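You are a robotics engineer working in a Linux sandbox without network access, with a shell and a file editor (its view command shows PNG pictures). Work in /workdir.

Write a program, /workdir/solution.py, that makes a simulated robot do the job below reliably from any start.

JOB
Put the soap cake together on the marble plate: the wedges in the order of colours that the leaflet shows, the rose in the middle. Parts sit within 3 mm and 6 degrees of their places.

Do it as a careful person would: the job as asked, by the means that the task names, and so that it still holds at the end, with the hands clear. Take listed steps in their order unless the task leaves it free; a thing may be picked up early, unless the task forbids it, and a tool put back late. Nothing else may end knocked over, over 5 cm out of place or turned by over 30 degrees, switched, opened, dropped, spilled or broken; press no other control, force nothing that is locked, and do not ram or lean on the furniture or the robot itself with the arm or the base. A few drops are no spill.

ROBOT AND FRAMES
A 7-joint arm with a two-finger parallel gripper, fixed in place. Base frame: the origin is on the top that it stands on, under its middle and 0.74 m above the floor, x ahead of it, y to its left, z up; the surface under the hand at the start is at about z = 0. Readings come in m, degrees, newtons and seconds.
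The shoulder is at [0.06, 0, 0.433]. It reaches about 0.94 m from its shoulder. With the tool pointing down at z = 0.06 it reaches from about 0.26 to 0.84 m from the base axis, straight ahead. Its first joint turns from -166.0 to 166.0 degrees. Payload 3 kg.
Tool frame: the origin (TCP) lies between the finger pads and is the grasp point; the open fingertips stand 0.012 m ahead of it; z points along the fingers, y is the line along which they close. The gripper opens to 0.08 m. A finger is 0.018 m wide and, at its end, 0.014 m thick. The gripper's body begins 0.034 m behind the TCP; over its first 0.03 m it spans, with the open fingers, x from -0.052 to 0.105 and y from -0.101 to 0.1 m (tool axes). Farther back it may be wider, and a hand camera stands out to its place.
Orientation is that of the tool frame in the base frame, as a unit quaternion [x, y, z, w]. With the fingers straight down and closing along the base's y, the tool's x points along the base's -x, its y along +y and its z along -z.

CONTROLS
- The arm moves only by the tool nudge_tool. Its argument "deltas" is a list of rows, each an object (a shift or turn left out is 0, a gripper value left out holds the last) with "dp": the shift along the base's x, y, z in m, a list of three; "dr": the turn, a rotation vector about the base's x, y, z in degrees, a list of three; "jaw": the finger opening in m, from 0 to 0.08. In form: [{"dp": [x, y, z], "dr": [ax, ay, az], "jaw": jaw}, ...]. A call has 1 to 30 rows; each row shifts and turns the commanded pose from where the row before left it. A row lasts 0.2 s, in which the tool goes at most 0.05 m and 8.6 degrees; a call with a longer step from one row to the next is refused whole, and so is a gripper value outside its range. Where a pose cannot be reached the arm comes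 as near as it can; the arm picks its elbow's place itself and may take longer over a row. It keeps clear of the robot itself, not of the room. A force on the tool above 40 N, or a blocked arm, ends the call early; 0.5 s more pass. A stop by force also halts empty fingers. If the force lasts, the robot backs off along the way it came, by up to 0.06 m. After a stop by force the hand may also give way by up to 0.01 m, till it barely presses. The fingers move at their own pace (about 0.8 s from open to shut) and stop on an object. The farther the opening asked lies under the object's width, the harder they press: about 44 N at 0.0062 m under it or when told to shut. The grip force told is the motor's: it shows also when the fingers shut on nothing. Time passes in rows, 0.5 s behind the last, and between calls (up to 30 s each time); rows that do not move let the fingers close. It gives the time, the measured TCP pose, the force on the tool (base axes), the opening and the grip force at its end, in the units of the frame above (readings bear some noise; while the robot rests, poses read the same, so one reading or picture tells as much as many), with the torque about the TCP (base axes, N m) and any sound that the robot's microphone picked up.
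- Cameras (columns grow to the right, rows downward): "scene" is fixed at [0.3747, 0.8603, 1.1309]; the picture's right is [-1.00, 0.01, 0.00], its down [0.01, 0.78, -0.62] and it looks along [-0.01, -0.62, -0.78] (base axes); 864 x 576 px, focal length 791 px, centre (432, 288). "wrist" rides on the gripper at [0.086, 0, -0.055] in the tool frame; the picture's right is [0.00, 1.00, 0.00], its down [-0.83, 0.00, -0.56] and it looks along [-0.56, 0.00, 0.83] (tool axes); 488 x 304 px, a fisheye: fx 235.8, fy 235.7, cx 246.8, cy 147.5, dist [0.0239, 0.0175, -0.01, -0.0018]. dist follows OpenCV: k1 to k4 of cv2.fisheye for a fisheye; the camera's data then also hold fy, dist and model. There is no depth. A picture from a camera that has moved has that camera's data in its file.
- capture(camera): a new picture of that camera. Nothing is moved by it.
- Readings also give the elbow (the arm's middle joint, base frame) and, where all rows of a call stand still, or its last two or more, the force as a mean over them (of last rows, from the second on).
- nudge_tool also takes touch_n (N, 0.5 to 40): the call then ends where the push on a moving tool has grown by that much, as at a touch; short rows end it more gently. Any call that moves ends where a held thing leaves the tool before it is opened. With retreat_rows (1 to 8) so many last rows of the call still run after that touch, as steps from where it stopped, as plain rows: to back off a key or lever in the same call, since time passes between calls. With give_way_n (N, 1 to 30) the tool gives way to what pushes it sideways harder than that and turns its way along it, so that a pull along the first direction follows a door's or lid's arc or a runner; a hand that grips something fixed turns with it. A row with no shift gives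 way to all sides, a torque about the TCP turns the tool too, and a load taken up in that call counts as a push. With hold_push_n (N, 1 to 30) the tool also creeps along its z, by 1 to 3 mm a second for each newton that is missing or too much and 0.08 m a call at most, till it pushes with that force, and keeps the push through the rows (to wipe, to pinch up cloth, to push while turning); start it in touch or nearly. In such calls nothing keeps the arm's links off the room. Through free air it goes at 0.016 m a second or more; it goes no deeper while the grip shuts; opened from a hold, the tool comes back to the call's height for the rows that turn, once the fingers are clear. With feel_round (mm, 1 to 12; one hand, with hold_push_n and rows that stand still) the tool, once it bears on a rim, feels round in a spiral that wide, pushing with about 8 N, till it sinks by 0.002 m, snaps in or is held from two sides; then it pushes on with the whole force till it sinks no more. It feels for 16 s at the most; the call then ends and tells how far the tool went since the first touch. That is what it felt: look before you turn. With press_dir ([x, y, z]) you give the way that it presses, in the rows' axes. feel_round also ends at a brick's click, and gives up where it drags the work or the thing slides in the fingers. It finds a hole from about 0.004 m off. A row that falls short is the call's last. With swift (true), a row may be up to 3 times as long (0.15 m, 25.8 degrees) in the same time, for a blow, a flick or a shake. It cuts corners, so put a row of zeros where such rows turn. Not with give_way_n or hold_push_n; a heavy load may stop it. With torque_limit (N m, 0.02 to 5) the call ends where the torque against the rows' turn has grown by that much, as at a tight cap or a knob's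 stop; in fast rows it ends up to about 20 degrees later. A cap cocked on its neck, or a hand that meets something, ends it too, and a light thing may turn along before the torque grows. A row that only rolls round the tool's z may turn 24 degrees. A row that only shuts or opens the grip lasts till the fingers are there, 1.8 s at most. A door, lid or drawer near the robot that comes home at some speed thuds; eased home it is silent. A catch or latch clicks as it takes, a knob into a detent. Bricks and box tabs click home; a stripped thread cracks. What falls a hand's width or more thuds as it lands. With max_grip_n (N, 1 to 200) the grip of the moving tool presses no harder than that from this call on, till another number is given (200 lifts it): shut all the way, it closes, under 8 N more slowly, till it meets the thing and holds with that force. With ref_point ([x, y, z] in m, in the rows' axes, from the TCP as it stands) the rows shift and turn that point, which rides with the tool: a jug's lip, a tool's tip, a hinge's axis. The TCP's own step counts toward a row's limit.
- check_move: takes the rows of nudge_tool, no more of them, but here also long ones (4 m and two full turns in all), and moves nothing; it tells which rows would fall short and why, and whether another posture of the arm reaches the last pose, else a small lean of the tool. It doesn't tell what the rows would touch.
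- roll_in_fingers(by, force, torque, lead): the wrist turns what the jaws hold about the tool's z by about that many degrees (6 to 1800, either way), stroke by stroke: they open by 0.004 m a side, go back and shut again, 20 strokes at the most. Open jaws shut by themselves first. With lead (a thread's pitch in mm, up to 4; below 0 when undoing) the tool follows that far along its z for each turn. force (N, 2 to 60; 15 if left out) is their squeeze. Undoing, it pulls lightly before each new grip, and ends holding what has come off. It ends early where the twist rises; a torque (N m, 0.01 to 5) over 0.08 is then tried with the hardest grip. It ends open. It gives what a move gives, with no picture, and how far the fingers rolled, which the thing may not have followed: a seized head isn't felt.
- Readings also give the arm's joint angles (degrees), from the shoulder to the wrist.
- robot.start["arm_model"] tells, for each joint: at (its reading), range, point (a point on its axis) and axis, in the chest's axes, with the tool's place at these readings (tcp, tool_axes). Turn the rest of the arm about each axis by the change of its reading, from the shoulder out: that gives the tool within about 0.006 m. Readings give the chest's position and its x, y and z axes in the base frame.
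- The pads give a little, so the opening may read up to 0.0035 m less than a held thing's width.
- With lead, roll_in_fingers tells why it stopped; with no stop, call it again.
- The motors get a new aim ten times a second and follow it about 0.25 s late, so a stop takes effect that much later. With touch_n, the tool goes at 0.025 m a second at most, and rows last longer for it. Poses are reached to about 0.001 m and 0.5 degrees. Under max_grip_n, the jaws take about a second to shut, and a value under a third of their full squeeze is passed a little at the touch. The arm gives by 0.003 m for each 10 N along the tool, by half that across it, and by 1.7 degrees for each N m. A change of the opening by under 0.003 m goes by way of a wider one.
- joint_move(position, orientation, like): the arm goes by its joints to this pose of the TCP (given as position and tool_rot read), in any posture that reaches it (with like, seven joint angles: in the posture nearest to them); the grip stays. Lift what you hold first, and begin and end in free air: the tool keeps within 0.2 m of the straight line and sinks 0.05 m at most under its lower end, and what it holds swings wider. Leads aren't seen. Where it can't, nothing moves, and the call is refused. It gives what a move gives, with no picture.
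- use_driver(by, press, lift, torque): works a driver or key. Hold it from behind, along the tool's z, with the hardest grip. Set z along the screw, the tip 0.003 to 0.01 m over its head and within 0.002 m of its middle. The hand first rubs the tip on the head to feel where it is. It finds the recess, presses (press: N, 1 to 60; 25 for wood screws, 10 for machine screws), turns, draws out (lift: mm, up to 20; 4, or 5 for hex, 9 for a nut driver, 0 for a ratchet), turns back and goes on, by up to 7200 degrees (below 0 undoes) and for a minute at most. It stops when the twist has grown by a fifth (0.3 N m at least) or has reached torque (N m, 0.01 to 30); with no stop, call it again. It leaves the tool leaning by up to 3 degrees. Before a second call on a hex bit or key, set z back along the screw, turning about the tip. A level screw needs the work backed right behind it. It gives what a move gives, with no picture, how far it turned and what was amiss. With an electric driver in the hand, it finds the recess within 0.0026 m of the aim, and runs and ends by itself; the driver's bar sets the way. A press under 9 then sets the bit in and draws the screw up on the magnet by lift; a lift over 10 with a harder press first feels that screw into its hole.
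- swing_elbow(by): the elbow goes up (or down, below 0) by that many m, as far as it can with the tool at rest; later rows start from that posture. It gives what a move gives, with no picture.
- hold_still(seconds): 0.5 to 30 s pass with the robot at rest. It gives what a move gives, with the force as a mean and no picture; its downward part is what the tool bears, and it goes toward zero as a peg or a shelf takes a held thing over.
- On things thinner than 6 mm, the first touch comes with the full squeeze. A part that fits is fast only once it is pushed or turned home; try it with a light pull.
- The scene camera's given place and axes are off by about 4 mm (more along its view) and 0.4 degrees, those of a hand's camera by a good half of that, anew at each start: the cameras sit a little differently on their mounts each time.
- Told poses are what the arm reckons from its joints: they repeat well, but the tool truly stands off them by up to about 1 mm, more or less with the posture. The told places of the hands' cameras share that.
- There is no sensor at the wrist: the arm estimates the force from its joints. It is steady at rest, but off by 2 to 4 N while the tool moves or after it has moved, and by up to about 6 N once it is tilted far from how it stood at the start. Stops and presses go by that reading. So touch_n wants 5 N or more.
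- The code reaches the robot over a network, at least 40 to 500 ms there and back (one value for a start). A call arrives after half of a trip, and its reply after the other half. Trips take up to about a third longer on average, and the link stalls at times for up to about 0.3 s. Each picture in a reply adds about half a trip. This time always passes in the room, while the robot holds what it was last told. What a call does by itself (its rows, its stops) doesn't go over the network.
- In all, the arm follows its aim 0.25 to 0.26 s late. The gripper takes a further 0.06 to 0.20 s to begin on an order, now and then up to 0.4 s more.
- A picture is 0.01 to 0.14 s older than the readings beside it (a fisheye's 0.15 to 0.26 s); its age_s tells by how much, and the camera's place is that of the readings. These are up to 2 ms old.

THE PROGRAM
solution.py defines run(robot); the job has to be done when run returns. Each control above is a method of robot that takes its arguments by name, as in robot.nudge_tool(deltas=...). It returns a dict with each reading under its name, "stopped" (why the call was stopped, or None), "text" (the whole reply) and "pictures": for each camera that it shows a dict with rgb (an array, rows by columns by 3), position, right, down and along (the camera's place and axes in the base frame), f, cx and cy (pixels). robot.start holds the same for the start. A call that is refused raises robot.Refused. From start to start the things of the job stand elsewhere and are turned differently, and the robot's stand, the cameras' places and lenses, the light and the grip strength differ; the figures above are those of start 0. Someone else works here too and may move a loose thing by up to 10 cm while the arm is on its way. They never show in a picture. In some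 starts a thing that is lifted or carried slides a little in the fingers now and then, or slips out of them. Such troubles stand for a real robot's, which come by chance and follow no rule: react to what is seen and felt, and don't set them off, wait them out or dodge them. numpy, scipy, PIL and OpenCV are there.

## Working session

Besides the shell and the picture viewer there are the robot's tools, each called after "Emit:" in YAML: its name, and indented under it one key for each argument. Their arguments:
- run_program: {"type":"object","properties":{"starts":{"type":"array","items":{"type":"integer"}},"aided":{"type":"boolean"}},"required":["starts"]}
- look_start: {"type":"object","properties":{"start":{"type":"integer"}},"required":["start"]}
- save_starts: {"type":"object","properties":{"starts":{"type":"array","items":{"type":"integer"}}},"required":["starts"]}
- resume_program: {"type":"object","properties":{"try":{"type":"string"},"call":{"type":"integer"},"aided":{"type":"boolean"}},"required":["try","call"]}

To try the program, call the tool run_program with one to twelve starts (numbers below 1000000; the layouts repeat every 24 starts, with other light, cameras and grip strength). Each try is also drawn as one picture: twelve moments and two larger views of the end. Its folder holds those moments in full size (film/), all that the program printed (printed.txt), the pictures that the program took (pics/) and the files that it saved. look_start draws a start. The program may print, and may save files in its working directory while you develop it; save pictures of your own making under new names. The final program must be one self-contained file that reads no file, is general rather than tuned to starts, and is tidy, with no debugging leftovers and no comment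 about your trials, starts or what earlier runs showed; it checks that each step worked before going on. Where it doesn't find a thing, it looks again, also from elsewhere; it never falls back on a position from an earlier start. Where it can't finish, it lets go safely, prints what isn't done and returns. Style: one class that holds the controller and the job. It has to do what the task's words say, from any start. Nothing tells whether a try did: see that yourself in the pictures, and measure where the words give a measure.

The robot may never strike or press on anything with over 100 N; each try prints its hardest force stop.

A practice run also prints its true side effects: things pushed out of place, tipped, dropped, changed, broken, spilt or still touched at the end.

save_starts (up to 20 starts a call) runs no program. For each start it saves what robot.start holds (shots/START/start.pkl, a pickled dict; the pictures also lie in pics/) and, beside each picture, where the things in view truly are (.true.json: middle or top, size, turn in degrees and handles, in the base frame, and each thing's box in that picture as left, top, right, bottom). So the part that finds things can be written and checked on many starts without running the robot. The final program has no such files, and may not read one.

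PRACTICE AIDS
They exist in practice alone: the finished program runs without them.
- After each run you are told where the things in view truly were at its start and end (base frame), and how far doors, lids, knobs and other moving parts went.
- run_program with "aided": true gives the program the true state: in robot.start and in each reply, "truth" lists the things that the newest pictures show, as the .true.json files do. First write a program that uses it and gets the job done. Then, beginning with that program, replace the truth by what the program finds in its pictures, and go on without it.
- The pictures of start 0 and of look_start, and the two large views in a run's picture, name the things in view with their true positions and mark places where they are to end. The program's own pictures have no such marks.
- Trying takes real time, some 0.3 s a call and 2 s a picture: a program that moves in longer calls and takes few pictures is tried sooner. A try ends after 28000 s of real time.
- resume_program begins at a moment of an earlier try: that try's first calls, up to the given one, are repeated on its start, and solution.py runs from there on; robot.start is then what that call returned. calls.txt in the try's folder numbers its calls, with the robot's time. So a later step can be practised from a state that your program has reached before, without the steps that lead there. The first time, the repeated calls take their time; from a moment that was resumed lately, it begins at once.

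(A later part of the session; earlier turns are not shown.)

```bash
cd /workdir && cat src/a_head.py src/b_class.py
```

```text
"""Puts the soap cake together on the marble plate, as the leaflet shows it.

Things are found by fitting their shapes to the pictures: roughly in the scene camera, finely in
the wrist camera. Poses are 4 x 4 matrices in the base frame; lengths are in m, angles in degrees.
"""
import itertools
from types import SimpleNamespace as Record

import cv2
import numpy as np
from scipy.linalg import block_diag
from scipy.spatial import ConvexHull
from scipy.spatial.distance import cdist
from scipy.spatial.transform import Rotation

COLOURS = ("pink", "purple", "yellow", "black")
COUNTS = dict({colour: 2 for colour in COLOURS}, rose=1)

# Each tint is a stretch in the plane of log(red / green) and log(blue / green), with grey at 0.
TINTS = {
    "table": ((-0.17, -0.17), (-0.32, -0.32)),
    "grey": ((-0.01, 0.03), (0.06, -0.14)),
    "pink": ((0.23, 0.02), (0.58, 0.06)),
    "purple": ((0.09, 0.20), (0.28, 0.62)),
    "yellow": ((0.08, -0.46), (0.30, -1.60)),
    "rose": ((0.85, 0.10), (2.00, 0.40)),
}
TABLE_TINT = -0.21

# The parts. A wedge's x axis points from its narrow face to its round one.
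WEDGE_OUTLINE = np.array([(-0.024, 0.009), (-0.024, -0.009)]
                         + [(0.024 - 0.0051 * t * t, 0.027 * t) for t in np.linspace(-1, 1, 10)])
WEDGE_TOP = 0.044
DOLLOP = (0.0078, 0.0)
DOLLOP_TOP = 0.058
PLATE_FLOOR = 0.016
RIB_TOP = 0.024
POCKET_RADIUS = 0.052

# The leaflet, and places on it as (right of its middle, up from its lower edge).
LEAFLET_SIZE = (0.42, 0.30)
LEAFLET_LEAN = 30.0
LEAFLET_DEPTH = 0.20
LEAFLET_FOOT = 0.003
PLAN_VIEW = (0.1505, 0.0625)
FINISHED_VIEW = (0.05, 0.075)
STEP_ICONS = ((-0.016, 0.255), (0.085, 0.255), (0.187, 0.256), (-0.116, 0.124))

# The robot's own body. Boxes are (x, y, z) ranges: the hand's in the tool frame.
HAND_BOXES = (
    ((-0.022, 0.022), (-0.102, 0.102), (-0.060, -0.034)),
    ((-0.032, 0.032), (-0.104, 0.104), (-0.125, -0.060)),
    ((-0.052, -0.020), (-0.020, 0.020), (-0.080, -0.034)),
    ((0.068, 0.105), (-0.018, 0.018), (-0.080, -0.034)),
    ((0.020, 0.070), (-0.008, 0.008), (-0.105, -0.058)),
)
MOUNT_BOX = ((-0.20, 0.15), (-0.135, 0.21), (0.07, 0.10))
COLUMNS = ((0.06, 0.0, 0.075, 0.10, 0.36), (0.0, 0.0, 0.09, 0.0, 0.17), (-0.15, 0.165, 0.04, 0.10, 1.0))
SHOULDER_SIDE = 0.07
SHOULDER_RADIUS = 0.085

# The first six joints of postures to start from, the first joint counted from the way to the work.
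POSTURES = ((0, 30, 0, 110, 0, 50), (-80, 50, 65, 150, -55, 60), (80, 50, -65, 150, 55, 60),
            (-40, 20, 30, 160, -110, 10), (40, 20, -30, 160, 110, 10))

# How far a fit may move a thing: standard deviations of its shift (m) and its turn (rad).
RESTING = (0.02, 0.02, 0.0004, 0.002, 0.002, 0.3)
ROUND = (0.02, 0.02, 0.0006, 0.002, 0.002, 1e-6)
LEANING = (0.02, 0.02, 0.002, 0.005, 0.005, 0.1)
LOOSE = (0.005, 0.005, 0.005, 0.1, 0.1, 0.1)
SLIDING = (0.003, 0.0001, 0.003, 0.002, 0.06, 0.002)
SEATED = (0.0004, 0.0004, 0.0002, 0.002, 0.002, 0.01)
FIXED = (1e-6,) * 6
WIDE_SEARCH = (10, 8, 6, 4, 2, 2)
WRIST_RANGE = 0.42

# Handling.
GRIP_FORCE = 20.0
PINCH_OPENING = 0.04
TOUCH_FORCE = 10.0
SEAT_FORCE = 7.0
FINGER_ROOM = 0.006
LEAFLET_ROOM = 0.004
HOVER_HEIGHT = 0.095
CLUTTER_HEIGHT = 0.075

# The job gives up after so many steps, or failed steps, in which no further part got into its seat.
MOST_STEPS = 80
MOST_TROUBLES = 14


class Trouble(Exception):
    """A step did not work; the job looks again and goes on from what it then finds."""


def pose(position=(0, 0, 0), turn=(0, 0, 0)):
    """Poses from positions and rotation vectors."""
    position, turn = np.broadcast_arrays(np.asarray(position, float), np.asarray(turn, float))
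    result = np.zeros(position.shape[:-1] + (4, 4))
    matrices = Rotation.from_rotvec(np.radians(turn).reshape(-1, 3)).as_matrix()
    result[..., :3, :3] = matrices.reshape(position.shape + (3,))
    result[..., :3, 3] = position
    result[..., 3, 3] = 1
    return result


def standing(x, y, yaw, z=0.0):
    """Upright poses."""
    x, y, yaw, z = np.broadcast_arrays(x, y, yaw, z)
    return pose(np.stack([x, y, z], -1), np.multiply.outer(yaw, (0, 0, 1)))


def grid(*axes):
    """All combinations of the axes' values, as one flat array for each axis."""
    return [values.ravel() for values in np.meshgrid(*axes, indexing="ij")]


def carried(poses, points):
    """Points given in the frames of the poses, in the base frame."""
    return points @ np.swapaxes(poses[..., :3, :3], -1, -2) + poses[..., None, :3, 3]


def unit(vectors):
    return vectors / (np.linalg.norm(vectors, axis=-1, keepdims=True) + 1e-12)


def turn_between(start, end):
    """The rotation vector, about the base's axes, that takes one pose's axes to another's."""
    turn = end[..., :3, :3] @ np.swapaxes(start[..., :3, :3], -1, -2)
    return Rotation.from_matrix(turn).as_rotvec(degrees=True)


def distance(first, second):
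    return np.linalg.norm(first[..., :3, 3] - second[..., :3, 3], axis=-1)


def angle_between(first, second):
    return np.linalg.norm(turn_between(first, second), axis=-1)


def shifted(poses, by):
    """Poses moved along the base's axes."""
    return pose(by) @ poses


def approach(tools):
    """The way from above the clutter down to each pose of the tool, midway between its z and the plumb line."""
    way = tools[..., :3, 2] - (0, 0, 1)
    way = way - tools[..., :3, 1] * (way * tools[..., :3, 1]).sum(-1, keepdims=True)
    return way * HOVER_HEIGHT / np.maximum(-way[..., 2:], 0.5)


def tilt(poses):
    return np.degrees(np.arccos(np.clip(poses[..., 2, 2], -1, 1)))


def heading(poses):
    return np.degrees(np.arctan2(poses[..., 1, 0], poses[..., 0, 0]))


def circle(radius, count, centre=(0, 0)):
    angles = np.arange(count) * 2 * np.pi / count
    return radius * np.stack([np.cos(angles), np.sin(angles)], 1) + centre


def at_height(outline, z):
    return np.column_stack([outline, np.full(len(outline), z)])


def spread(length, step):
    """Evenly spread shares of a length, about a step apart."""
    count = max(1, round(length / step))
    return (np.arange(count) + 0.5) / count


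def box_points(box, step):
    """Points on the faces of a box."""
    axes = [np.linspace(low, high, int(np.ceil((high - low) / step)) + 1) for low, high in box]
    points = np.stack(grid(*axes), 1)
    return points[np.isclose(points[:, :, None], np.array(box)).any((1, 2))]


def finger_boxes(gap):
    side = gap / 2
    boxes = [((-0.009, 0.009), (side, side + 0.015), (-0.011, 0.012)),
             ((-0.011, 0.011), (side + 0.002, side + 0.028), (-0.036, -0.011))]
    return boxes + [(x, (-y[1], -y[0]), z) for x, y, z in boxes]


def solid(rings, paints, step, creases=()):
    """Samples of the faces and edges of a convex solid that is stacked from outlines.

    rings are (outline, height) from the bottom up; paints name the bands between them and the top.
    An edge sample has the normals of its two faces; creases lists the rings that show as lines
    even where they are no part of the silhouette.
    """
    rings = [at_height(outline, z) for outline, z in rings]
    ahead = [np.roll(ring, -1, 0) - ring for ring in rings]
    up = np.tile((0.0, 0.0, 1.0), (len(rings[0]), 1))
    normals = [-up] + [unit(np.cross(a + b, high - low))
                       for low, high, a, b in zip(rings, rings[1:], ahead, ahead[1:])] + [up]
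    faces, edges = [], []
    for level, ring in enumerate(rings):
        for i, (corner, side) in enumerate(zip(ring, ahead[level])):
            length = np.linalg.norm(side)
            below, above = normals[level][i], normals[level + 1][i]
            edges += [(corner + t * side, unit(side), below, above, level in creases)
                      for t in spread(length, step / 2)]
            if level + 1 < len(rings):
                rise = rings[level + 1][i] - corner
                height = np.linalg.norm(rise)
                edges += [(corner + t * rise, unit(rise), normals[level + 1][i - 1], above, False)
                          for t in spread(height, step / 2)]
                cells = list(itertools.product(spread(length, step), spread(height, step)))
                faces += [(corner + s * side + t * rise, above * length * height / len(cells), paints[level])
                          for s, t in cells]
    for ring, normal in ((rings[0], -up[0]), (rings[-1], up[0])):
        outline = ring[:, :2].astype(np.float32)
        axes = [low + spread(high - low, step) * (high - low) for low, high in zip(outline.min(0), outline.max(0))]
        inside = [p for p in zip(*grid(*axes)) if cv2.pointPolygonTest(outline, p, False) > 0]
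        faces += [((*p, ring[0, 2]), normal * cv2.contourArea(outline) / len(inside), paints[-1]) for p in inside]
    return Record(corners=np.vstack(rings), faces=faces, edges=edges)


def shape(body, crown, radius, grips=(), rests=((0, 0, -1),)):
    """A thing's shape: the body gives the edges to fit; rests are the ways down when it lies still."""
    solids = [body] + crown
    corners = np.vstack([s.corners for s in solids])
    points, areas, paints = (np.array(column) for column in zip(*sum((s.faces for s in solids), [])))
    cap = crown[0].corners
    under_cap = np.linalg.norm(points[:, :2] - cap[:, :2].mean(0), axis=1) < np.ptp(cap[:, 0]) / 2
    shown = ~(under_cap & np.isclose(points[:, 2], cap[0, 2]))
    points, areas, paints = points[shown], areas[shown], paints[shown]
    edges = [np.array(column) for column in zip(*body.edges)]
    middle = np.array([0, 0, corners[:, 2].max() * 0.4])
    lying = []
    for down in unit(np.array(rests, float)):
        turn = Rotation.align_vectors([(0, 0, -1)], [down])[0]
        x, y, _ = turn.apply(middle)
        lying.append(pose((-x, -y, (corners @ down).max()), turn.as_rotvec(degrees=True)))
    cloud = np.vstack([corners, edges[0], points])
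    cloud = cloud[np.unique(np.round(cloud / 0.006), axis=0, return_index=True)[1]]
    return Record(solids=solids, corners=corners, points=points, areas=areas, paints=paints, edges=edges,
                  middle=middle, radius=radius, rests=np.array(lying), cloud=cloud,
                  grips=[np.concatenate(column) for column in zip(*grips)])


def grips_across(outline, heights, price=0.0, steepest=180, square=(), step=7.5):
    """Ways to close the fingers across a prism: the tool's poses in its frame, the openings, the costs.

    heights are those of the fingertips. A grip costs more the more the prism would slide out of it
    or twist in it. The square ones, at the given angles, serve to set the part into its seat.
    """
    rim = np.vstack([a + np.outer(spread(np.linalg.norm(b - a), 0.0004), b - a)
                     for a, b in zip(outline, np.roll(outline, -1, 0))])
    tips, levels = grid(np.arange(-steepest, steepest + 1, 10), heights)
    lifts = levels + 0.012 * np.abs(np.cos(np.radians(tips))) + 0.009 * np.abs(np.sin(np.radians(tips)))
    middle = (rim.min(0) + rim.max(0)) / 2
    poses, openings, costs, fitting = [], [], [], []
    for angle, offset in zip(*grid(np.arange(0, 360, step), np.arange(-6, 7) * 0.002)):
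        frame = standing(*middle, angle - 90) @ pose(turn=(0, 180, 0))
        across, along = ((rim - middle) @ frame[:2, :2] - (offset, 0)).T
        on_pad, near_pad = np.abs(across) < 0.005, np.abs(across) < 0.009
        low, high = along[on_pad].min(), along[on_pad].max()
        slide = max(along[near_pad].max() - high, low - along[near_pad].min()) / 0.004
        first, second = (across[on_pad & (np.abs(along - end) < 0.0003)] for end in (low, high))
        twist = max(first.min() - second.max(), second.min() - first.max(), 0) / (high - low)
        opening = 2 * (np.abs(along - (low + high) / 2).max() + FINGER_ROOM)
        if slide < 0.2 and twist < 0.15 and opening < 0.08:
            places = np.outer(lifts, (0, 0, -1)) + (offset, (low + high) / 2, 0)
            poses.append(frame @ pose(places, np.outer(tips, (0, 1, 0))))
            openings.append(np.full(len(tips), opening))
            costs.append(price + 3 * slide + 3 * twist + 40 * abs(offset) + 20 * np.abs(levels - heights[0]))
            fitting.append((tips == 0) & (levels >= heights[0]) & (offset == 0) & (angle in square))
    return [np.concatenate(column) for column in (poses, openings, costs, fitting)]


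def grips_along(spot, height, price):
    """Ways to close the fingers on the foot and the tip of a part that lies, given like those across it."""
    turns, sides = grid(np.arange(0, 360, 7.5), (-90, 90))
    poses = standing(*spot, turns, height / 2) @ pose(turn=np.outer(sides, (1, 0, 0))) @ pose((0, 0, -0.003))
    return [poses] + [np.full(len(poses), value) for value in (height + 2 * FINGER_ROOM, price, False)]


def wedge_shape():
    body = solid([(WEDGE_OUTLINE, z) for z in (0, 0.015, 0.0217, WEDGE_TOP)],
                 ("body", "cream", "body", "body"), 0.005, creases=(1, 2, 3))
    dollop = solid([(circle(r, 8, DOLLOP), z) for r, z in ((0.0105, WEDGE_TOP), (0.009, 0.049), (0.002, DOLLOP_TOP))],
                   ("cream",) * 3, 0.005)
    grips = [grips_across(WEDGE_OUTLINE, (0.020, 0.029, 0.010, 0.002), square=(0, 180)),
             grips_across(circle(0.009, 24, DOLLOP), (WEDGE_TOP + 0.002,), price=0.8, steepest=50,
                          square=range(0, 360, 15), step=3.75),
             grips_along(DOLLOP, DOLLOP_TOP, price=0.5)]
    return shape(body, [dollop], 0.027, grips,
                 ((0, 0, -1), (-0.387, 0.922, 0), (-0.387, -0.922, 0), (1, 0, 0), (-1, 0, 0), (-0.45, 0, 0.9)))


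def rose_shape():
    body = solid([(circle(r, 36), z) for r, z in ((0.021, 0.008), (0.026, 0.012), (0.026, 0.047), (0.0235, 0.05))],
                 ("cream",) * 4, 0.006)
    bloom = solid([(circle(r, 12), z) for r, z in ((0.017, 0.05), (0.0205, 0.06), (0.017, 0.069))],
                  ("body",) * 3, 0.005)
    peg = solid([(circle(0.013, 8), z) for z in (0, 0.008)], ("cream",) * 2, 0.02)
    peg.faces = []
    grips = [grips_across(circle(0.0205, 48), (0.0525,), steepest=50, square=range(0, 360, 15)),
             grips_across(circle(0.026, 48), (0.030, 0.020, 0.012))]
    return shape(body, [bloom, peg], 0.026, grips, ((0, 0, -1), (1, 0, 0), (0, 0, 1)))


def plate_shape():
    body = solid([(circle(0.0957, 96), z) for z in (0, 0.0154)], ("marble",) * 2, 0.012)
    ribs = solid([(circle(0.083, 48), z) for z in (PLATE_FLOOR, RIB_TOP)], ("marble",) * 2, 0.02)
    ribs.faces = []
    return shape(body, [ribs], 0.096)


def on_leaflet(spots):
    """Places on the leaflet's face in its frame, whose origin is the middle of its lower edge."""
    across, up = np.moveaxis(np.asarray(spots, float), -1, 0)
    lean = np.radians(LEAFLET_LEAN)
    return np.stack([across, up * np.sin(lean), up * np.cos(lean)], -1)


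def leaflet_shape():
    width, height = LEAFLET_SIZE
    corners = on_leaflet([(-width / 2, 0), (width / 2, 0), (width / 2, height), (-width / 2, height)])
    normal = unit(np.cross(corners[1] - corners[0], corners[2] - corners[1]))
    edges = [(a + t * (b - a), unit(b - a), normal, -normal, False)
             for a, b in zip(corners, np.roll(corners, -1, 0)) for t in spread(np.linalg.norm(b - a), 0.01)]
    face = on_leaflet(np.stack(grid(np.linspace(-width / 2, width / 2, 29), np.linspace(0, height, 21)), 1))
    rim = face[np.abs(face[:, 0]) > width / 2 - 0.001]
    stand = [rim + t * (rim * (1, 0, 0) + (0, LEAFLET_DEPTH, 0) - rim) for t in (0.25, 0.5, 0.75, 1)]
    tiles = [on_leaflet(np.stack(grid((u, u + width / 6), (v, v + height / 3)), 1))
             for u, v in zip(*grid(np.arange(-3, 3) * width / 6, np.arange(3) * height / 3))]
    tiles = [Record(corners=np.vstack([tile, tile - 0.003 * normal])) for tile in tiles]
    return Record(solids=tiles, edges=[np.array(column) for column in zip(*edges)], cloud=np.vstack([face] + stand))


def tint_maps(rgb, balance):
    """For each tint, how likely each pixel is to have it; balance is the table's colour."""
    image = np.log(cv2.GaussianBlur(rgb, (0, 0), 0.7) + 6) - np.log(balance + 6)
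    u, v = (image[..., channel] - image[..., 1] + TABLE_TINT for channel in (0, 2))
    misses = []
    for (u0, v0), (u1, v1) in TINTS.values():
        du, dv = u1 - u0, v1 - v0
        share = np.clip(((u - u0) * du + (v - v0) * dv) / (du * du + dv * dv), 0, 1)
        misses.append(np.hypot(u - u0 - share * du, v - v0 - share * dv))
    odds = np.exp((np.min(misses, 0) - misses) / 0.025)
    maps = dict(zip(TINTS, (odds / odds.sum(0)).astype(np.float32)))
    small = cv2.resize(np.dstack([maps["table"] * image[..., 1], maps["table"]]).astype(np.float32), None,
                       fx=0.125, fy=0.125, interpolation=cv2.INTER_AREA)
    light = cv2.resize(cv2.GaussianBlur(small, (0, 0), 4), u.shape[::-1])
    bright = np.clip((image[..., 1] - light[..., 0] / (light[..., 1] + 0.02) + 0.25) / 0.4, 0, 1).astype(np.float32)
    maps.update(black=maps["grey"] * (1 - bright), white=maps["grey"] * bright, plate=1 - maps["table"])
    return maps


def name_colours(inks):
    """Names printed colours, equally many of each, by comparing their logarithms; None if that is not clear."""
    names, count = np.full(len(inks), "black", object), len(inks) // len(COLOURS)
    for name, hue in (("yellow", (0, 1, -1)), ("purple", (0, -1, 1)), ("pink", (1.4, -1, 0))):
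        scores = np.where(names == "black", inks @ hue, -99)
        order = np.argsort(-scores)
        if not inks.all() or scores[order[count - 1]] - scores[order[count]] < 0.15:
            return None
        names[order[:count]] = name
    return list(names)


def told_pose(picture):
    axes = Rotation.from_matrix(np.column_stack([picture["right"], picture["down"], picture["along"]]))
    return pose(picture["position"], axes.as_rotvec(degrees=True))


def camera_pose(view):
    return view.told @ view.mount.pose


def project(view, points):
    """Pixels of points."""
    camera = camera_pose(view)
    x, y, z = np.moveaxis((points - camera[:3, 3]) @ camera[:3, :3], -1, 0)
    if view.distortion is None:
        scale = 1 / np.maximum(z, 0.02)
    else:
        off_axis = np.hypot(x, y) + 1e-9
        angle = np.minimum(np.arctan2(off_axis, z), 1.5)
        scale = angle * np.polyval([*view.distortion[::-1], 1], angle * angle) / off_axis
    return np.stack([x * scale, y * scale], -1) * view.focal + view.centre


def look_up(image, pixels):
    """An image's values at the nearest pixels; 0 outside it."""
    column, row = np.moveaxis(np.rint(pixels).astype(int), -1, 0)
    height, width = image.shape
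    inside = (column >= 0) & (column < width) & (row >= 0) & (row < height)
    return image[np.clip(row, 0, height - 1), np.clip(column, 0, width - 1)] * inside


def blend(image, pixels):
    """An image's values between its pixels, for a two-dimensional array of them."""
    return cv2.remap(image, pixels.astype(np.float32), None, cv2.INTER_LINEAR, borderMode=cv2.BORDER_REPLICATE)


def in_sight(view, depths, points):
    """Which points lie in the picture and in front of what the depth map holds."""
    away = np.linalg.norm(points - camera_pose(view)[:3, 3], axis=-1)
    return look_up(depths, project(view, points)) > away


def cover(view, depths, pieces):
    """Draws convex pieces, each given by its corners, into a depth map at their nearest depth."""
    eye = camera_pose(view)[:3, 3]
    layer = np.full_like(depths, 9.0)
    ranked = [(np.linalg.norm(corners - eye, axis=1).min(), corners) for corners in pieces]
    for depth, corners in sorted(ranked, key=lambda entry: -entry[0]):
        pixels = project(view, corners)
        if (np.abs(pixels - view.centre) < view.centre + 30).all(1).any():
            hull = cv2.convexHull(np.rint(pixels).astype(np.int32))
            cv2.fillConvexPoly(layer, hull, float(depth))
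            cv2.polylines(layer, [hull], True, float(depth), 3)
    return np.minimum(depths, layer)


def pixel_rays(view):
    """The direction in which each pixel looks, in the camera's axes."""
    rows, columns = np.indices(view.rgb.shape[:2])
    flat = (np.dstack([columns, rows]) - view.centre) / view.focal
    off_axis = np.linalg.norm(flat, axis=-1, keepdims=True)
    angle = np.arctan(off_axis)
    if view.distortion is not None:
        angles = np.linspace(0, 1.4, 100)
        angle = np.interp(off_axis, angles * np.polyval([*view.distortion[::-1], 1], angles * angles), angles)
    return np.dstack([unit(flat) * np.sin(angle), np.cos(angle)]).astype(np.float32)


def depth_map(view, pieces):
    """The depth map of convex pieces, found ray by ray."""
    camera = camera_pose(view)
    depths = np.full(view.rgb.shape[:2], 9.0, np.float32)
    for corners in pieces:
        inside = cover(view, np.full_like(depths, 9.0), [corners]) < 9
        corners = (corners - camera[:3, 3]) @ camera[:3, :3]
        planes = ConvexHull(corners).equations
        planes = np.unique(planes[planes[:, 3] > 0].round(6), axis=0).astype(np.float32)
        entries = planes[:, 3] / np.maximum(-view.rays[inside] @ planes[:, :3].T, 1e-6)
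        farthest = np.linalg.norm(corners, axis=1).max()
        depths[inside] = np.minimum(depths[inside], np.minimum(entries.max(1, initial=0), farthest))
    return depths


def edge_offsets(image, pixels, normals, reach):
    """How far along each normal the nearest strong edge lies, in pixels, and how strong it is."""
    steps = np.arange(-reach - 1.5, reach + 1.6, 0.5)
    lines = pixels[:, None] + steps[:, None] * normals[:, None]
    profiles = sum(blend(image, lines + side * normals[:, None, ::-1] * (1, -1)) for side in (-1, 0, 1)) / 3
    slopes = np.linalg.norm(profiles[:, 2:] - profiles[:, :-2], axis=-1)
    steps = steps[1:-1]
    peaks = np.zeros_like(slopes)
    peaks[:, 1:-1] = slopes[:, 1:-1] * (slopes[:, 1:-1] >= np.maximum(slopes[:, 2:], slopes[:, :-2]))
    best = np.argmax(peaks * np.exp(-(steps / reach) ** 2), 1)
    strength = peaks[np.arange(len(best)), best]
    weights = np.maximum(slopes - 0.6 * strength[:, None], 0) * (np.abs(steps - steps[best, None]) < 1.6)
    return (weights * steps).sum(1) / (weights.sum(1) + 1e-9), strength


class SoapCake:
    """The controller and the job."""

    def __init__(self, robot):
        self.robot = robot
        self.model = robot.start["arm_model"]
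        self.chest = np.array(robot.start["chest position"])
        self.shoulder = self.chest + self.model["point"][0]
        self.limits = np.array(self.model["range"])
        wedge = wedge_shape()
        self.shapes = dict({colour: wedge for colour in COLOURS},
                           rose=rose_shape(), plate=plate_shape(), leaflet=leaflet_shape())
        self.seats = np.concatenate([standing(0, 0, np.arange(8) * 45.0) @ pose((POCKET_RADIUS, 0, PLATE_FLOOR)),
                                     [pose((0, 0, PLATE_FLOOR))]])
        self.random = np.random.default_rng(0)
        self.table_colour = {}
        self.table = None
        self.overview = None
        self.leaflet = None
        self.plate = None
        self.parts = []
        self.held = None
        self.ring = None
        self.steps = None
        self.lost = set()
        self.phantoms = []
        self.asides = []
        self.failures = []
        self.refused = np.zeros((0, 7))
        self.leaflet_room = LEAFLET_ROOM
        self.calibrated = False
        self.plate_measured = False
        self.inspected = False
        self.verified = False
        self.note(robot.start)
        self.mounts = {"scene": Record(pose=np.eye(4)),
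                       "wrist": Record(pose=np.linalg.inv(self.tool) @ told_pose(robot.start["pictures"]["wrist"]))}

    def note(self, reply):
        """Keeps the readings of a reply."""
        self.tool = pose(reply["position"], Rotation.from_quat(reply["tool_rot"]).as_rotvec(degrees=True))
        self.joints = np.array(reply["joint angles"])
        self.gap = reply["finger_gap"]
        if self.held is not None:
            self.held.pose = self.tool @ self.held.in_hand
        return reply
```

```bash
cd /workdir && cat src/c_kin.py src/z_dev.py bench.py; cat t41.py
```

```text
    # ------------------------------------------------------------------ the arm's geometry

    def forward(self, joints):
        """For rows of joint angles: the tool's poses, and a point on each joint's axis with its direction."""
        frames = np.tile(np.eye(4), (len(joints), 1, 1))
        points, axes = [], []
        for angles, at, point, axis in zip(joints.T, self.model["at"], self.chest + self.model["point"],
                                           unit(np.array(self.model["axis"]))):
            points.append(frames[:, :3, :3] @ point + frames[:, :3, 3])
            axes.append(frames[:, :3, :3] @ axis)
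            frames = frames @ pose(point, np.outer(angles - at, axis)) @ pose(-point)
        turn = Rotation.from_matrix(np.transpose(self.model["tool_axes"])).as_rotvec(degrees=True)
        return frames @ pose(self.chest + self.model["tcp"], turn), np.stack(points, 1), np.stack(axes, 1)

    def arm_balls(self, joints):
        """Centres and radii of balls that enclose the arm, from the wrist to the upper arm."""
        tools, points, axes = self.forward(joints)
        tip, along, wrist, elbow = tools[:, :3, 3], tools[:, :3, 2], points[:, 4], points[:, 3]
        balls = [(tip - back * along, 0.052) for back in (0.15, 0.20, 0.25)]
        balls += [(carried(tools, np.array([[0.02, -0.055, -0.135]]))[:, 0], 0.04), (wrist, 0.062)]
        balls += [(wrist - back * axes[:, 4] + side * axes[:, 5], 0.055)
                  for back, side in ((0, -0.035), (0, 0.07), (0.06, 0.07), (0.12, 0.065), (0.18, 0.045))]
        balls += [(wrist - back * axes[:, 4], 0.07) for back in (0.24, 0.32)]
        balls += [(elbow, 0.11)] + [(self.shoulder + up * axes[:, 2], 0.09) for up in (0.22, 0.12, 0.0)]
        return np.stack([centre for centre, _ in balls], 1), np.array([radius for _, radius in balls])

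    def solve(self, tools, seeds):
        """Joint angles near the seeds that bring the tool to the poses, and which of them get it there."""
        joints = np.array(seeds, float)
        low, high = self.limits[:, 0] + 4, self.limits[:, 1] - 4
        for _ in range(50):
            reached, points, axes = self.forward(joints)
            miss = np.hstack([tools[:, :3, 3] - reached[:, :3, 3], 0.2 * np.radians(turn_between(reached, tools))])
            if np.abs(miss).max() < 1e-4:
                break
            freedom = np.clip(np.minimum(joints - low, high - joints) / 15, 0.1, 1)[..., None]
            slopes = np.concatenate([np.cross(axes, reached[:, None, :3, 3] - points), 0.2 * axes], 2) * freedom
            normal = np.swapaxes(slopes, 1, 2) @ slopes + 5e-5 * np.eye(6)
            step = np.degrees(freedom * slopes @ np.linalg.solve(normal, miss[..., None]))[..., 0]
            joints = np.clip(joints + step / np.maximum(1, np.abs(step).max(1, keepdims=True) / 20), low, high)
        return joints, np.linalg.norm(miss, axis=1) < 7e-4

    def reach_left(self, tools):
        """How much farther the arm could stretch at each pose of the tool."""
        bent = np.zeros((30, 7))
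        bent[:, 3] = np.linspace(self.limits[3, 0], 60, 30)
        frames, points, _ = self.forward(bent)
        length = np.linalg.norm(points[:, 4] - self.shoulder, axis=1).max()
        wrist = (points[0, 4] - frames[0, :3, 3]) @ frames[0, :3, :3]
        shoulder = np.einsum("ni,nij->nj", self.shoulder - tools[:, :3, 3], tools[:, :3, :3])
        return length - np.hypot(np.hypot(*shoulder[:, :2].T) - np.hypot(*wrist[:2]), shoulder[:, 2] - wrist[2])

    def azimuth(self, poses):
        return np.degrees(np.arctan2(poses[..., 1, 3] - self.shoulder[1], poses[..., 0, 3] - self.shoulder[0]))

    # ------------------------------------------------------------------ keeping clear

    def obstacles(self, *unwanted):
        """What the robot must not touch: points with the room to leave round them, and walls."""
        clouds = [(np.vstack([at_height(circle(radius, 20, (x, y)), z) for z in np.arange(low, high, 0.025)]), 0.008)
                  for x, y, radius, low, high in COLUMNS]
        own = len(clouds[0][0]) + len(clouds[1][0])
        clouds += [(box_points(MOUNT_BOX, 0.015), 0.006)]
        for thing in self.things():
            if thing is not self.held and all(thing is not other for other in unwanted):
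                room, doubt = (self.leaflet_room, 0.01) if thing is self.leaflet else (0.0005, 0.0025)
                clouds.append((carried(thing.pose, self.shapes[thing.kind].cloud), room + doubt * (not thing.measured)))
        walls, offsets = self.walls()
        return Record(points=np.vstack([points for points, _ in clouds]), own=own, walls=walls, wall_offsets=offsets,
                      room=np.concatenate([np.full(len(points), room) for points, room in clouds]))

    def walls(self):
        """Inward normals and offsets of the walls that may stand behind the leaflet and at the table's near end."""
        if self.leaflet is None:
            return np.zeros((0, 2)), np.zeros(0)
        along = unit(self.leaflet.pose[:2, 0])
        sides = np.roll(self.table, -1, 0) - self.table
        lengths = (sides @ along) * (np.abs(unit(sides) @ along) > 0.99)
        if np.abs(lengths).max() > 0.3:
            along = unit((sides * lengths[:, None]).sum(0))
        forward = along[::-1] * (1, -1)
        back = min((self.table @ forward).min(), self.leaflet.pose[:2, 3] @ forward - LEAFLET_DEPTH + 0.01)
        along = along * np.sign((self.table @ along).min() + (self.table @ along).max())
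        return np.array([forward, along]), np.array([back - 0.01, min((self.table @ along).min(), -0.27) - 0.03])

    def hand_room(self, tools, gaps, obstacles, floor=0.003, load=None):
        """The room that is left round the hand, and round a box that it carries, at each pose of the tool."""
        gaps = np.broadcast_to(gaps, len(tools))
        boxes = list(HAND_BOXES) + ([] if load is None else [load])
        corners = carried(tools, np.vstack([box_points(box, 1) for box in boxes + finger_boxes(gaps.max())]))
        room = corners[..., 2].min(1) - floor
        room = np.minimum(room, (corners[..., :2] @ obstacles.walls.T - obstacles.wall_offsets).min((1, 2), initial=1))
        which, near = np.nonzero(cdist(tools[:, :3, 3] - 0.05 * tools[:, :3, 2], obstacles.points) < 0.16)
        local = np.einsum("ni,nij->nj", obstacles.points[near] - tools[which, :3, 3], tools[which, :3, :3])
        beside = np.column_stack([local[:, 0], np.abs(local[:, 1]) - gaps[which] / 2, local[:, 2]])
        left = np.full(len(local), 1.0)
        for points, group in ((local, boxes), (beside, finger_boxes(0)[:2])):
            for box in np.array(group):
                left = np.minimum(left, np.maximum(box[:, 0] - points, points - box[:, 1]).max(1))
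        np.minimum.at(room, which, left - obstacles.room[near])
        return room

    def arm_room(self, joints, obstacles):
        """The room that is left round the arm in each posture; postures that the robot refused have none."""
        centres, radii = self.arm_balls(joints)
        left = (cdist(centres.reshape(-1, 3), obstacles.points) - obstacles.room).reshape(*centres.shape[:2], -1)
        left[:, -5:, :obstacles.own] = 1
        walls = (centres[..., :2] @ obstacles.walls.T - obstacles.wall_offsets).min(2, initial=1)
        left = np.minimum(np.minimum(left.min(2), walls), centres[..., 2] - 0.005)
        across = self.forward(joints)[2][:, 1:2]
        for side in (-SHOULDER_SIDE, SHOULDER_SIDE):
            away = np.linalg.norm(centres[:, :-5] - self.shoulder - side * across, axis=-1)
            left[:, :-5] = np.minimum(left[:, :-5], away - SHOULDER_RADIUS)
        refused = cdist(joints, self.refused, "chebyshev").min(1, initial=180)
        return np.minimum((left - radii).min(1), 0.002 * (refused - 10))


# ---- development wrapper (not part of the final program)
import pickle, time, traceback, builtins
TRACE = []; LIVE = []
def print(*a, **k):
    line = ' '.join(str(x) for x in a); TRACE.append(line)
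    if not LIVE: builtins.print(line, **k)
    elif not line.startswith(('  ', 'PICK', 'REL', 'PLATE')): builtins.print(line[:400] if 'Traceback' not in line else line[-700:])
class Rec:
    def __init__(s, robot):
        s.r = robot; s.start = robot.start; s.Refused = robot.Refused; s.log = [('start', {}, robot.start)]; s.truth = None; s.n = 0
    def __getattr__(s, name):
        def f(**k):
            s.n += 1
            try:
                rep = getattr(s.r, name)(**k)
            except s.r.Refused as e:
                s.log.append((name, k, str(e))); raise
            s.log.append((name, k, rep))
            if name == 'capture': s.truth = rep.get('truth')
            elif rep.get('stopped') and 'as was asked' not in rep['stopped']: print(f"   [{s.n}] stopped: {rep['stopped'][:110]} F={rep.get('wrist_force')}")
            return rep
        return f
def fmt(p): return f"({p[0,3]:.4f},{p[1,3]:.4f},{p[2,3]:.4f} h{heading(p):.1f} t{tilt(p):.1f})"
def snap(s):
    d = {k: v for k, v in s.__dict__.items() if k not in ('robot', 'shapes', 'overview')}
    if s.leaflet is not None: d['leaflet'] = Record(**{k: v for k, v in s.leaflet.__dict__.items() if k != 'view'})
    return pickle.dumps(d)
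STATES = {}
class Dev(SoapCake):
    def look(s, camera):
        STATES[s.robot.n + 1] = snap(s); return super().look(camera)
    def err(s, t):
        T = s.robot.truth
        if not T: return ''
        T = T['things'] if isinstance(T, dict) else T
        T = [x for x in T if (t.kind + ' soap' if t.kind in COLOURS else t.kind) in x['name']]
        if not T: return ''
        c = carried(t.pose, np.array([[0, 0, {'plate': .012, 'rose': .036}.get(t.kind, .029)]]))[0]
        x = min(T, key=lambda x: np.linalg.norm(c - x['centre'])); per = 45 if t.kind == 'plate' else 360
        return f" err{np.round((c - x['centre']) * 1e3, 1).tolist()} {(heading(t.pose) - x['yaw'] + per / 2) % per - per / 2:.1f}d T{x['tilt']}"
    def update(s, view):
        t0 = time.process_time(); before = list(s.parts); super().update(view)
        msg = f"   [{s.robot.n}] {'wrist' if view.close else 'scene'} {time.process_time() - t0:.1f}s"
        msg += ''.join(f" -{p.kind}{fmt(p.pose)}" for p in before if all(p is not q for q in s.parts))
        msg += ''.join(f" +{p.kind}{fmt(p.pose) if s.calibrated else ''}" for p in s.parts if all(p is not q for q in before))
        if s.held is not None: msg += f" held{np.round(s.held.in_hand[:3, 3] * 1e3, 1).tolist()} t{180 - tilt(s.held.in_hand):.1f}{s.err(s.held)}"
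        if ' +' in msg or ' -' in msg or s.held is not None and view.close: print(msg)
    def check_seat(s, view, part, trust=0.14):
        s.qs = []; r = super().check_seat(view, part, trust)
        if s.qs: print(f"   seat {part.kind} {part.seat} {np.round(s.qs, 2)}{s.err(part)}")
        return r
    qs = []
    def best_fit(s, *a, **k):
        q = super().best_fit(*a, **k); s.qs = s.qs[-20:] + [q]; return q
    def measure_plate(s):
        super().measure_plate(); print(f"PLATE [{s.robot.n}] {fmt(s.plate.pose)}{s.err(s.plate)} leaflet {s.leaflet.measured} {s.lerr()}")
    def lerr(s):
        T = s.robot.start.get('truth'); T = T['things'] if isinstance(T, dict) else T
        for L in [x for x in T or [] if 'leaflet' in x['name']]:
            d = np.linalg.inv(standing(*L['centre'][:2], L['yaw']) @ pose((0, -0.0965, 0))) @ s.leaflet.pose
            return np.round(d[:3, 3] * 1e3, 1), round(float(heading(d)), 1)
    def insert(s, plan):
        try: super().insert(plan)
        finally: print(f"   in {plan.seat} off {np.round((s.tool[:3, 3] - plan.tool[:3, 3]) * 1e3, 1)}")
    def pick(s, plan):
        print(f"PICK [{s.robot.n}] {plan.part.kind} {fmt(plan.part.pose)}{s.err(plan.part)} tilt {180 - tilt(plan.tool):.0f} seat={plan.for_seat} open {plan.gap:.3f} q={np.round(s.joints).astype(int).tolist()}")
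        super().pick(plan)
        print(f"   gap {s.gap} in hand{np.round(s.held.in_hand[:3, 3] * 1e3, 1).tolist()}")
    def release(s, gap, seat=None):
        print(f"REL [{s.robot.n}] {s.held.kind} {fmt(s.held.pose)} F={s.robot.log[-1][2]['wrist_force']} clock {s.robot.log[-1][2]['clock']}")
        super().release(gap, seat)
def run(robot):
    rec = Rec(robot); LIVE.append(1)
    try:
        job = Dev(rec); job.run()
        print('END', job.open_seats() if job.ring and job.steps else None, 'cpu', round(time.process_time()), 'mount', np.round(job.mounts['wrist'].pose[:3, 3] * 1e3, 1))
    except Exception:
        print(traceback.format_exc())
    finally:
        open('trace.txt', 'w').write('\n'.join(TRACE) + '\n'); pickle.dump(rec.log, open('log.pkl', 'wb')); pickle.dump(STATES, open('states.pkl', 'wb'))
MOST_STEPS, MOST_TROUBLES = 40, 8
"""at(run, n): (job with the current code, in the state before capture n; its view)."""
import os,pickle,cv2
from replay import *
G={}; exec(open('/workdir/final.py').read()+open('/workdir/src/z_dev.py').read(),G)
globals().update({k:v for k,v in G.items() if not k.startswith('__') and k not in ('run','Rec')})
_c={}
def logs(r):
    if r not in _c:
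        d=rundir(r); log=pickle.load(open(d+'/log.pkl','rb'))
        if not os.path.exists(d+'/states.pkl'):
            H={}; exec(open(d+'/solution.py').read(),H); S={}; ol=H['Dev'].look
            def look(s,camera): S[s.robot.n+1]=G['snap'](s); return ol(s,camera)
            H['Dev'].look=look; job=H['Dev'](H['Rec'](Play(log,10**6)))
            try:
                with contextlib.redirect_stdout(io.StringIO()): job.run()
            except Stop: pass
            pickle.dump(S,open(d+'/states.pkl','wb'))
        _c[r]=log,pickle.load(open(d+'/states.pkl','rb')),G['Dev'](G['Rec'](Play(log,0)))
    return _c[r]
def at(r,n):
    log,S,job=logs(r); job.__dict__.update(pickle.loads(S[n])); job.robot.truth=log[n][2].get('truth'); job.robot.n=n
    r0=job.robot; job.robot=type('R',(),{'capture':staticmethod(lambda camera: log[n][2])})
    v=G['SoapCake'].look(job,log[n][1]['camera']); job.robot=r0
    return job,v
def caps(r,camera='wrist'):
    log,S,_=logs(r); return [n for n in S if n<len(log) and log[n][1]['camera']==camera]
if __name__=='__main__':
    import sys
    for r in sys.argv[1:]: logs(r)
import time
from bench import *
r='033_start14'; log,S,job=logs(r); job.__dict__.update(pickle.loads(S[max(S)]))
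part=[p for p in job.parts if p.kind=='pink' and p.seat is None][0]; print(len(job.shapes['pink'].grips[0]))
for room in (0.004,0,-0.004,-0.008):
    job.leaflet_room=room; t=time.time(); p=job.grasp_plan([part])
    print(room, p and (fmt(p.tool),job.reach_left(p.tool[None]).round(4),p.joints.round(),p.gap,len(p.stops)),round(time.time()-t,1))
```

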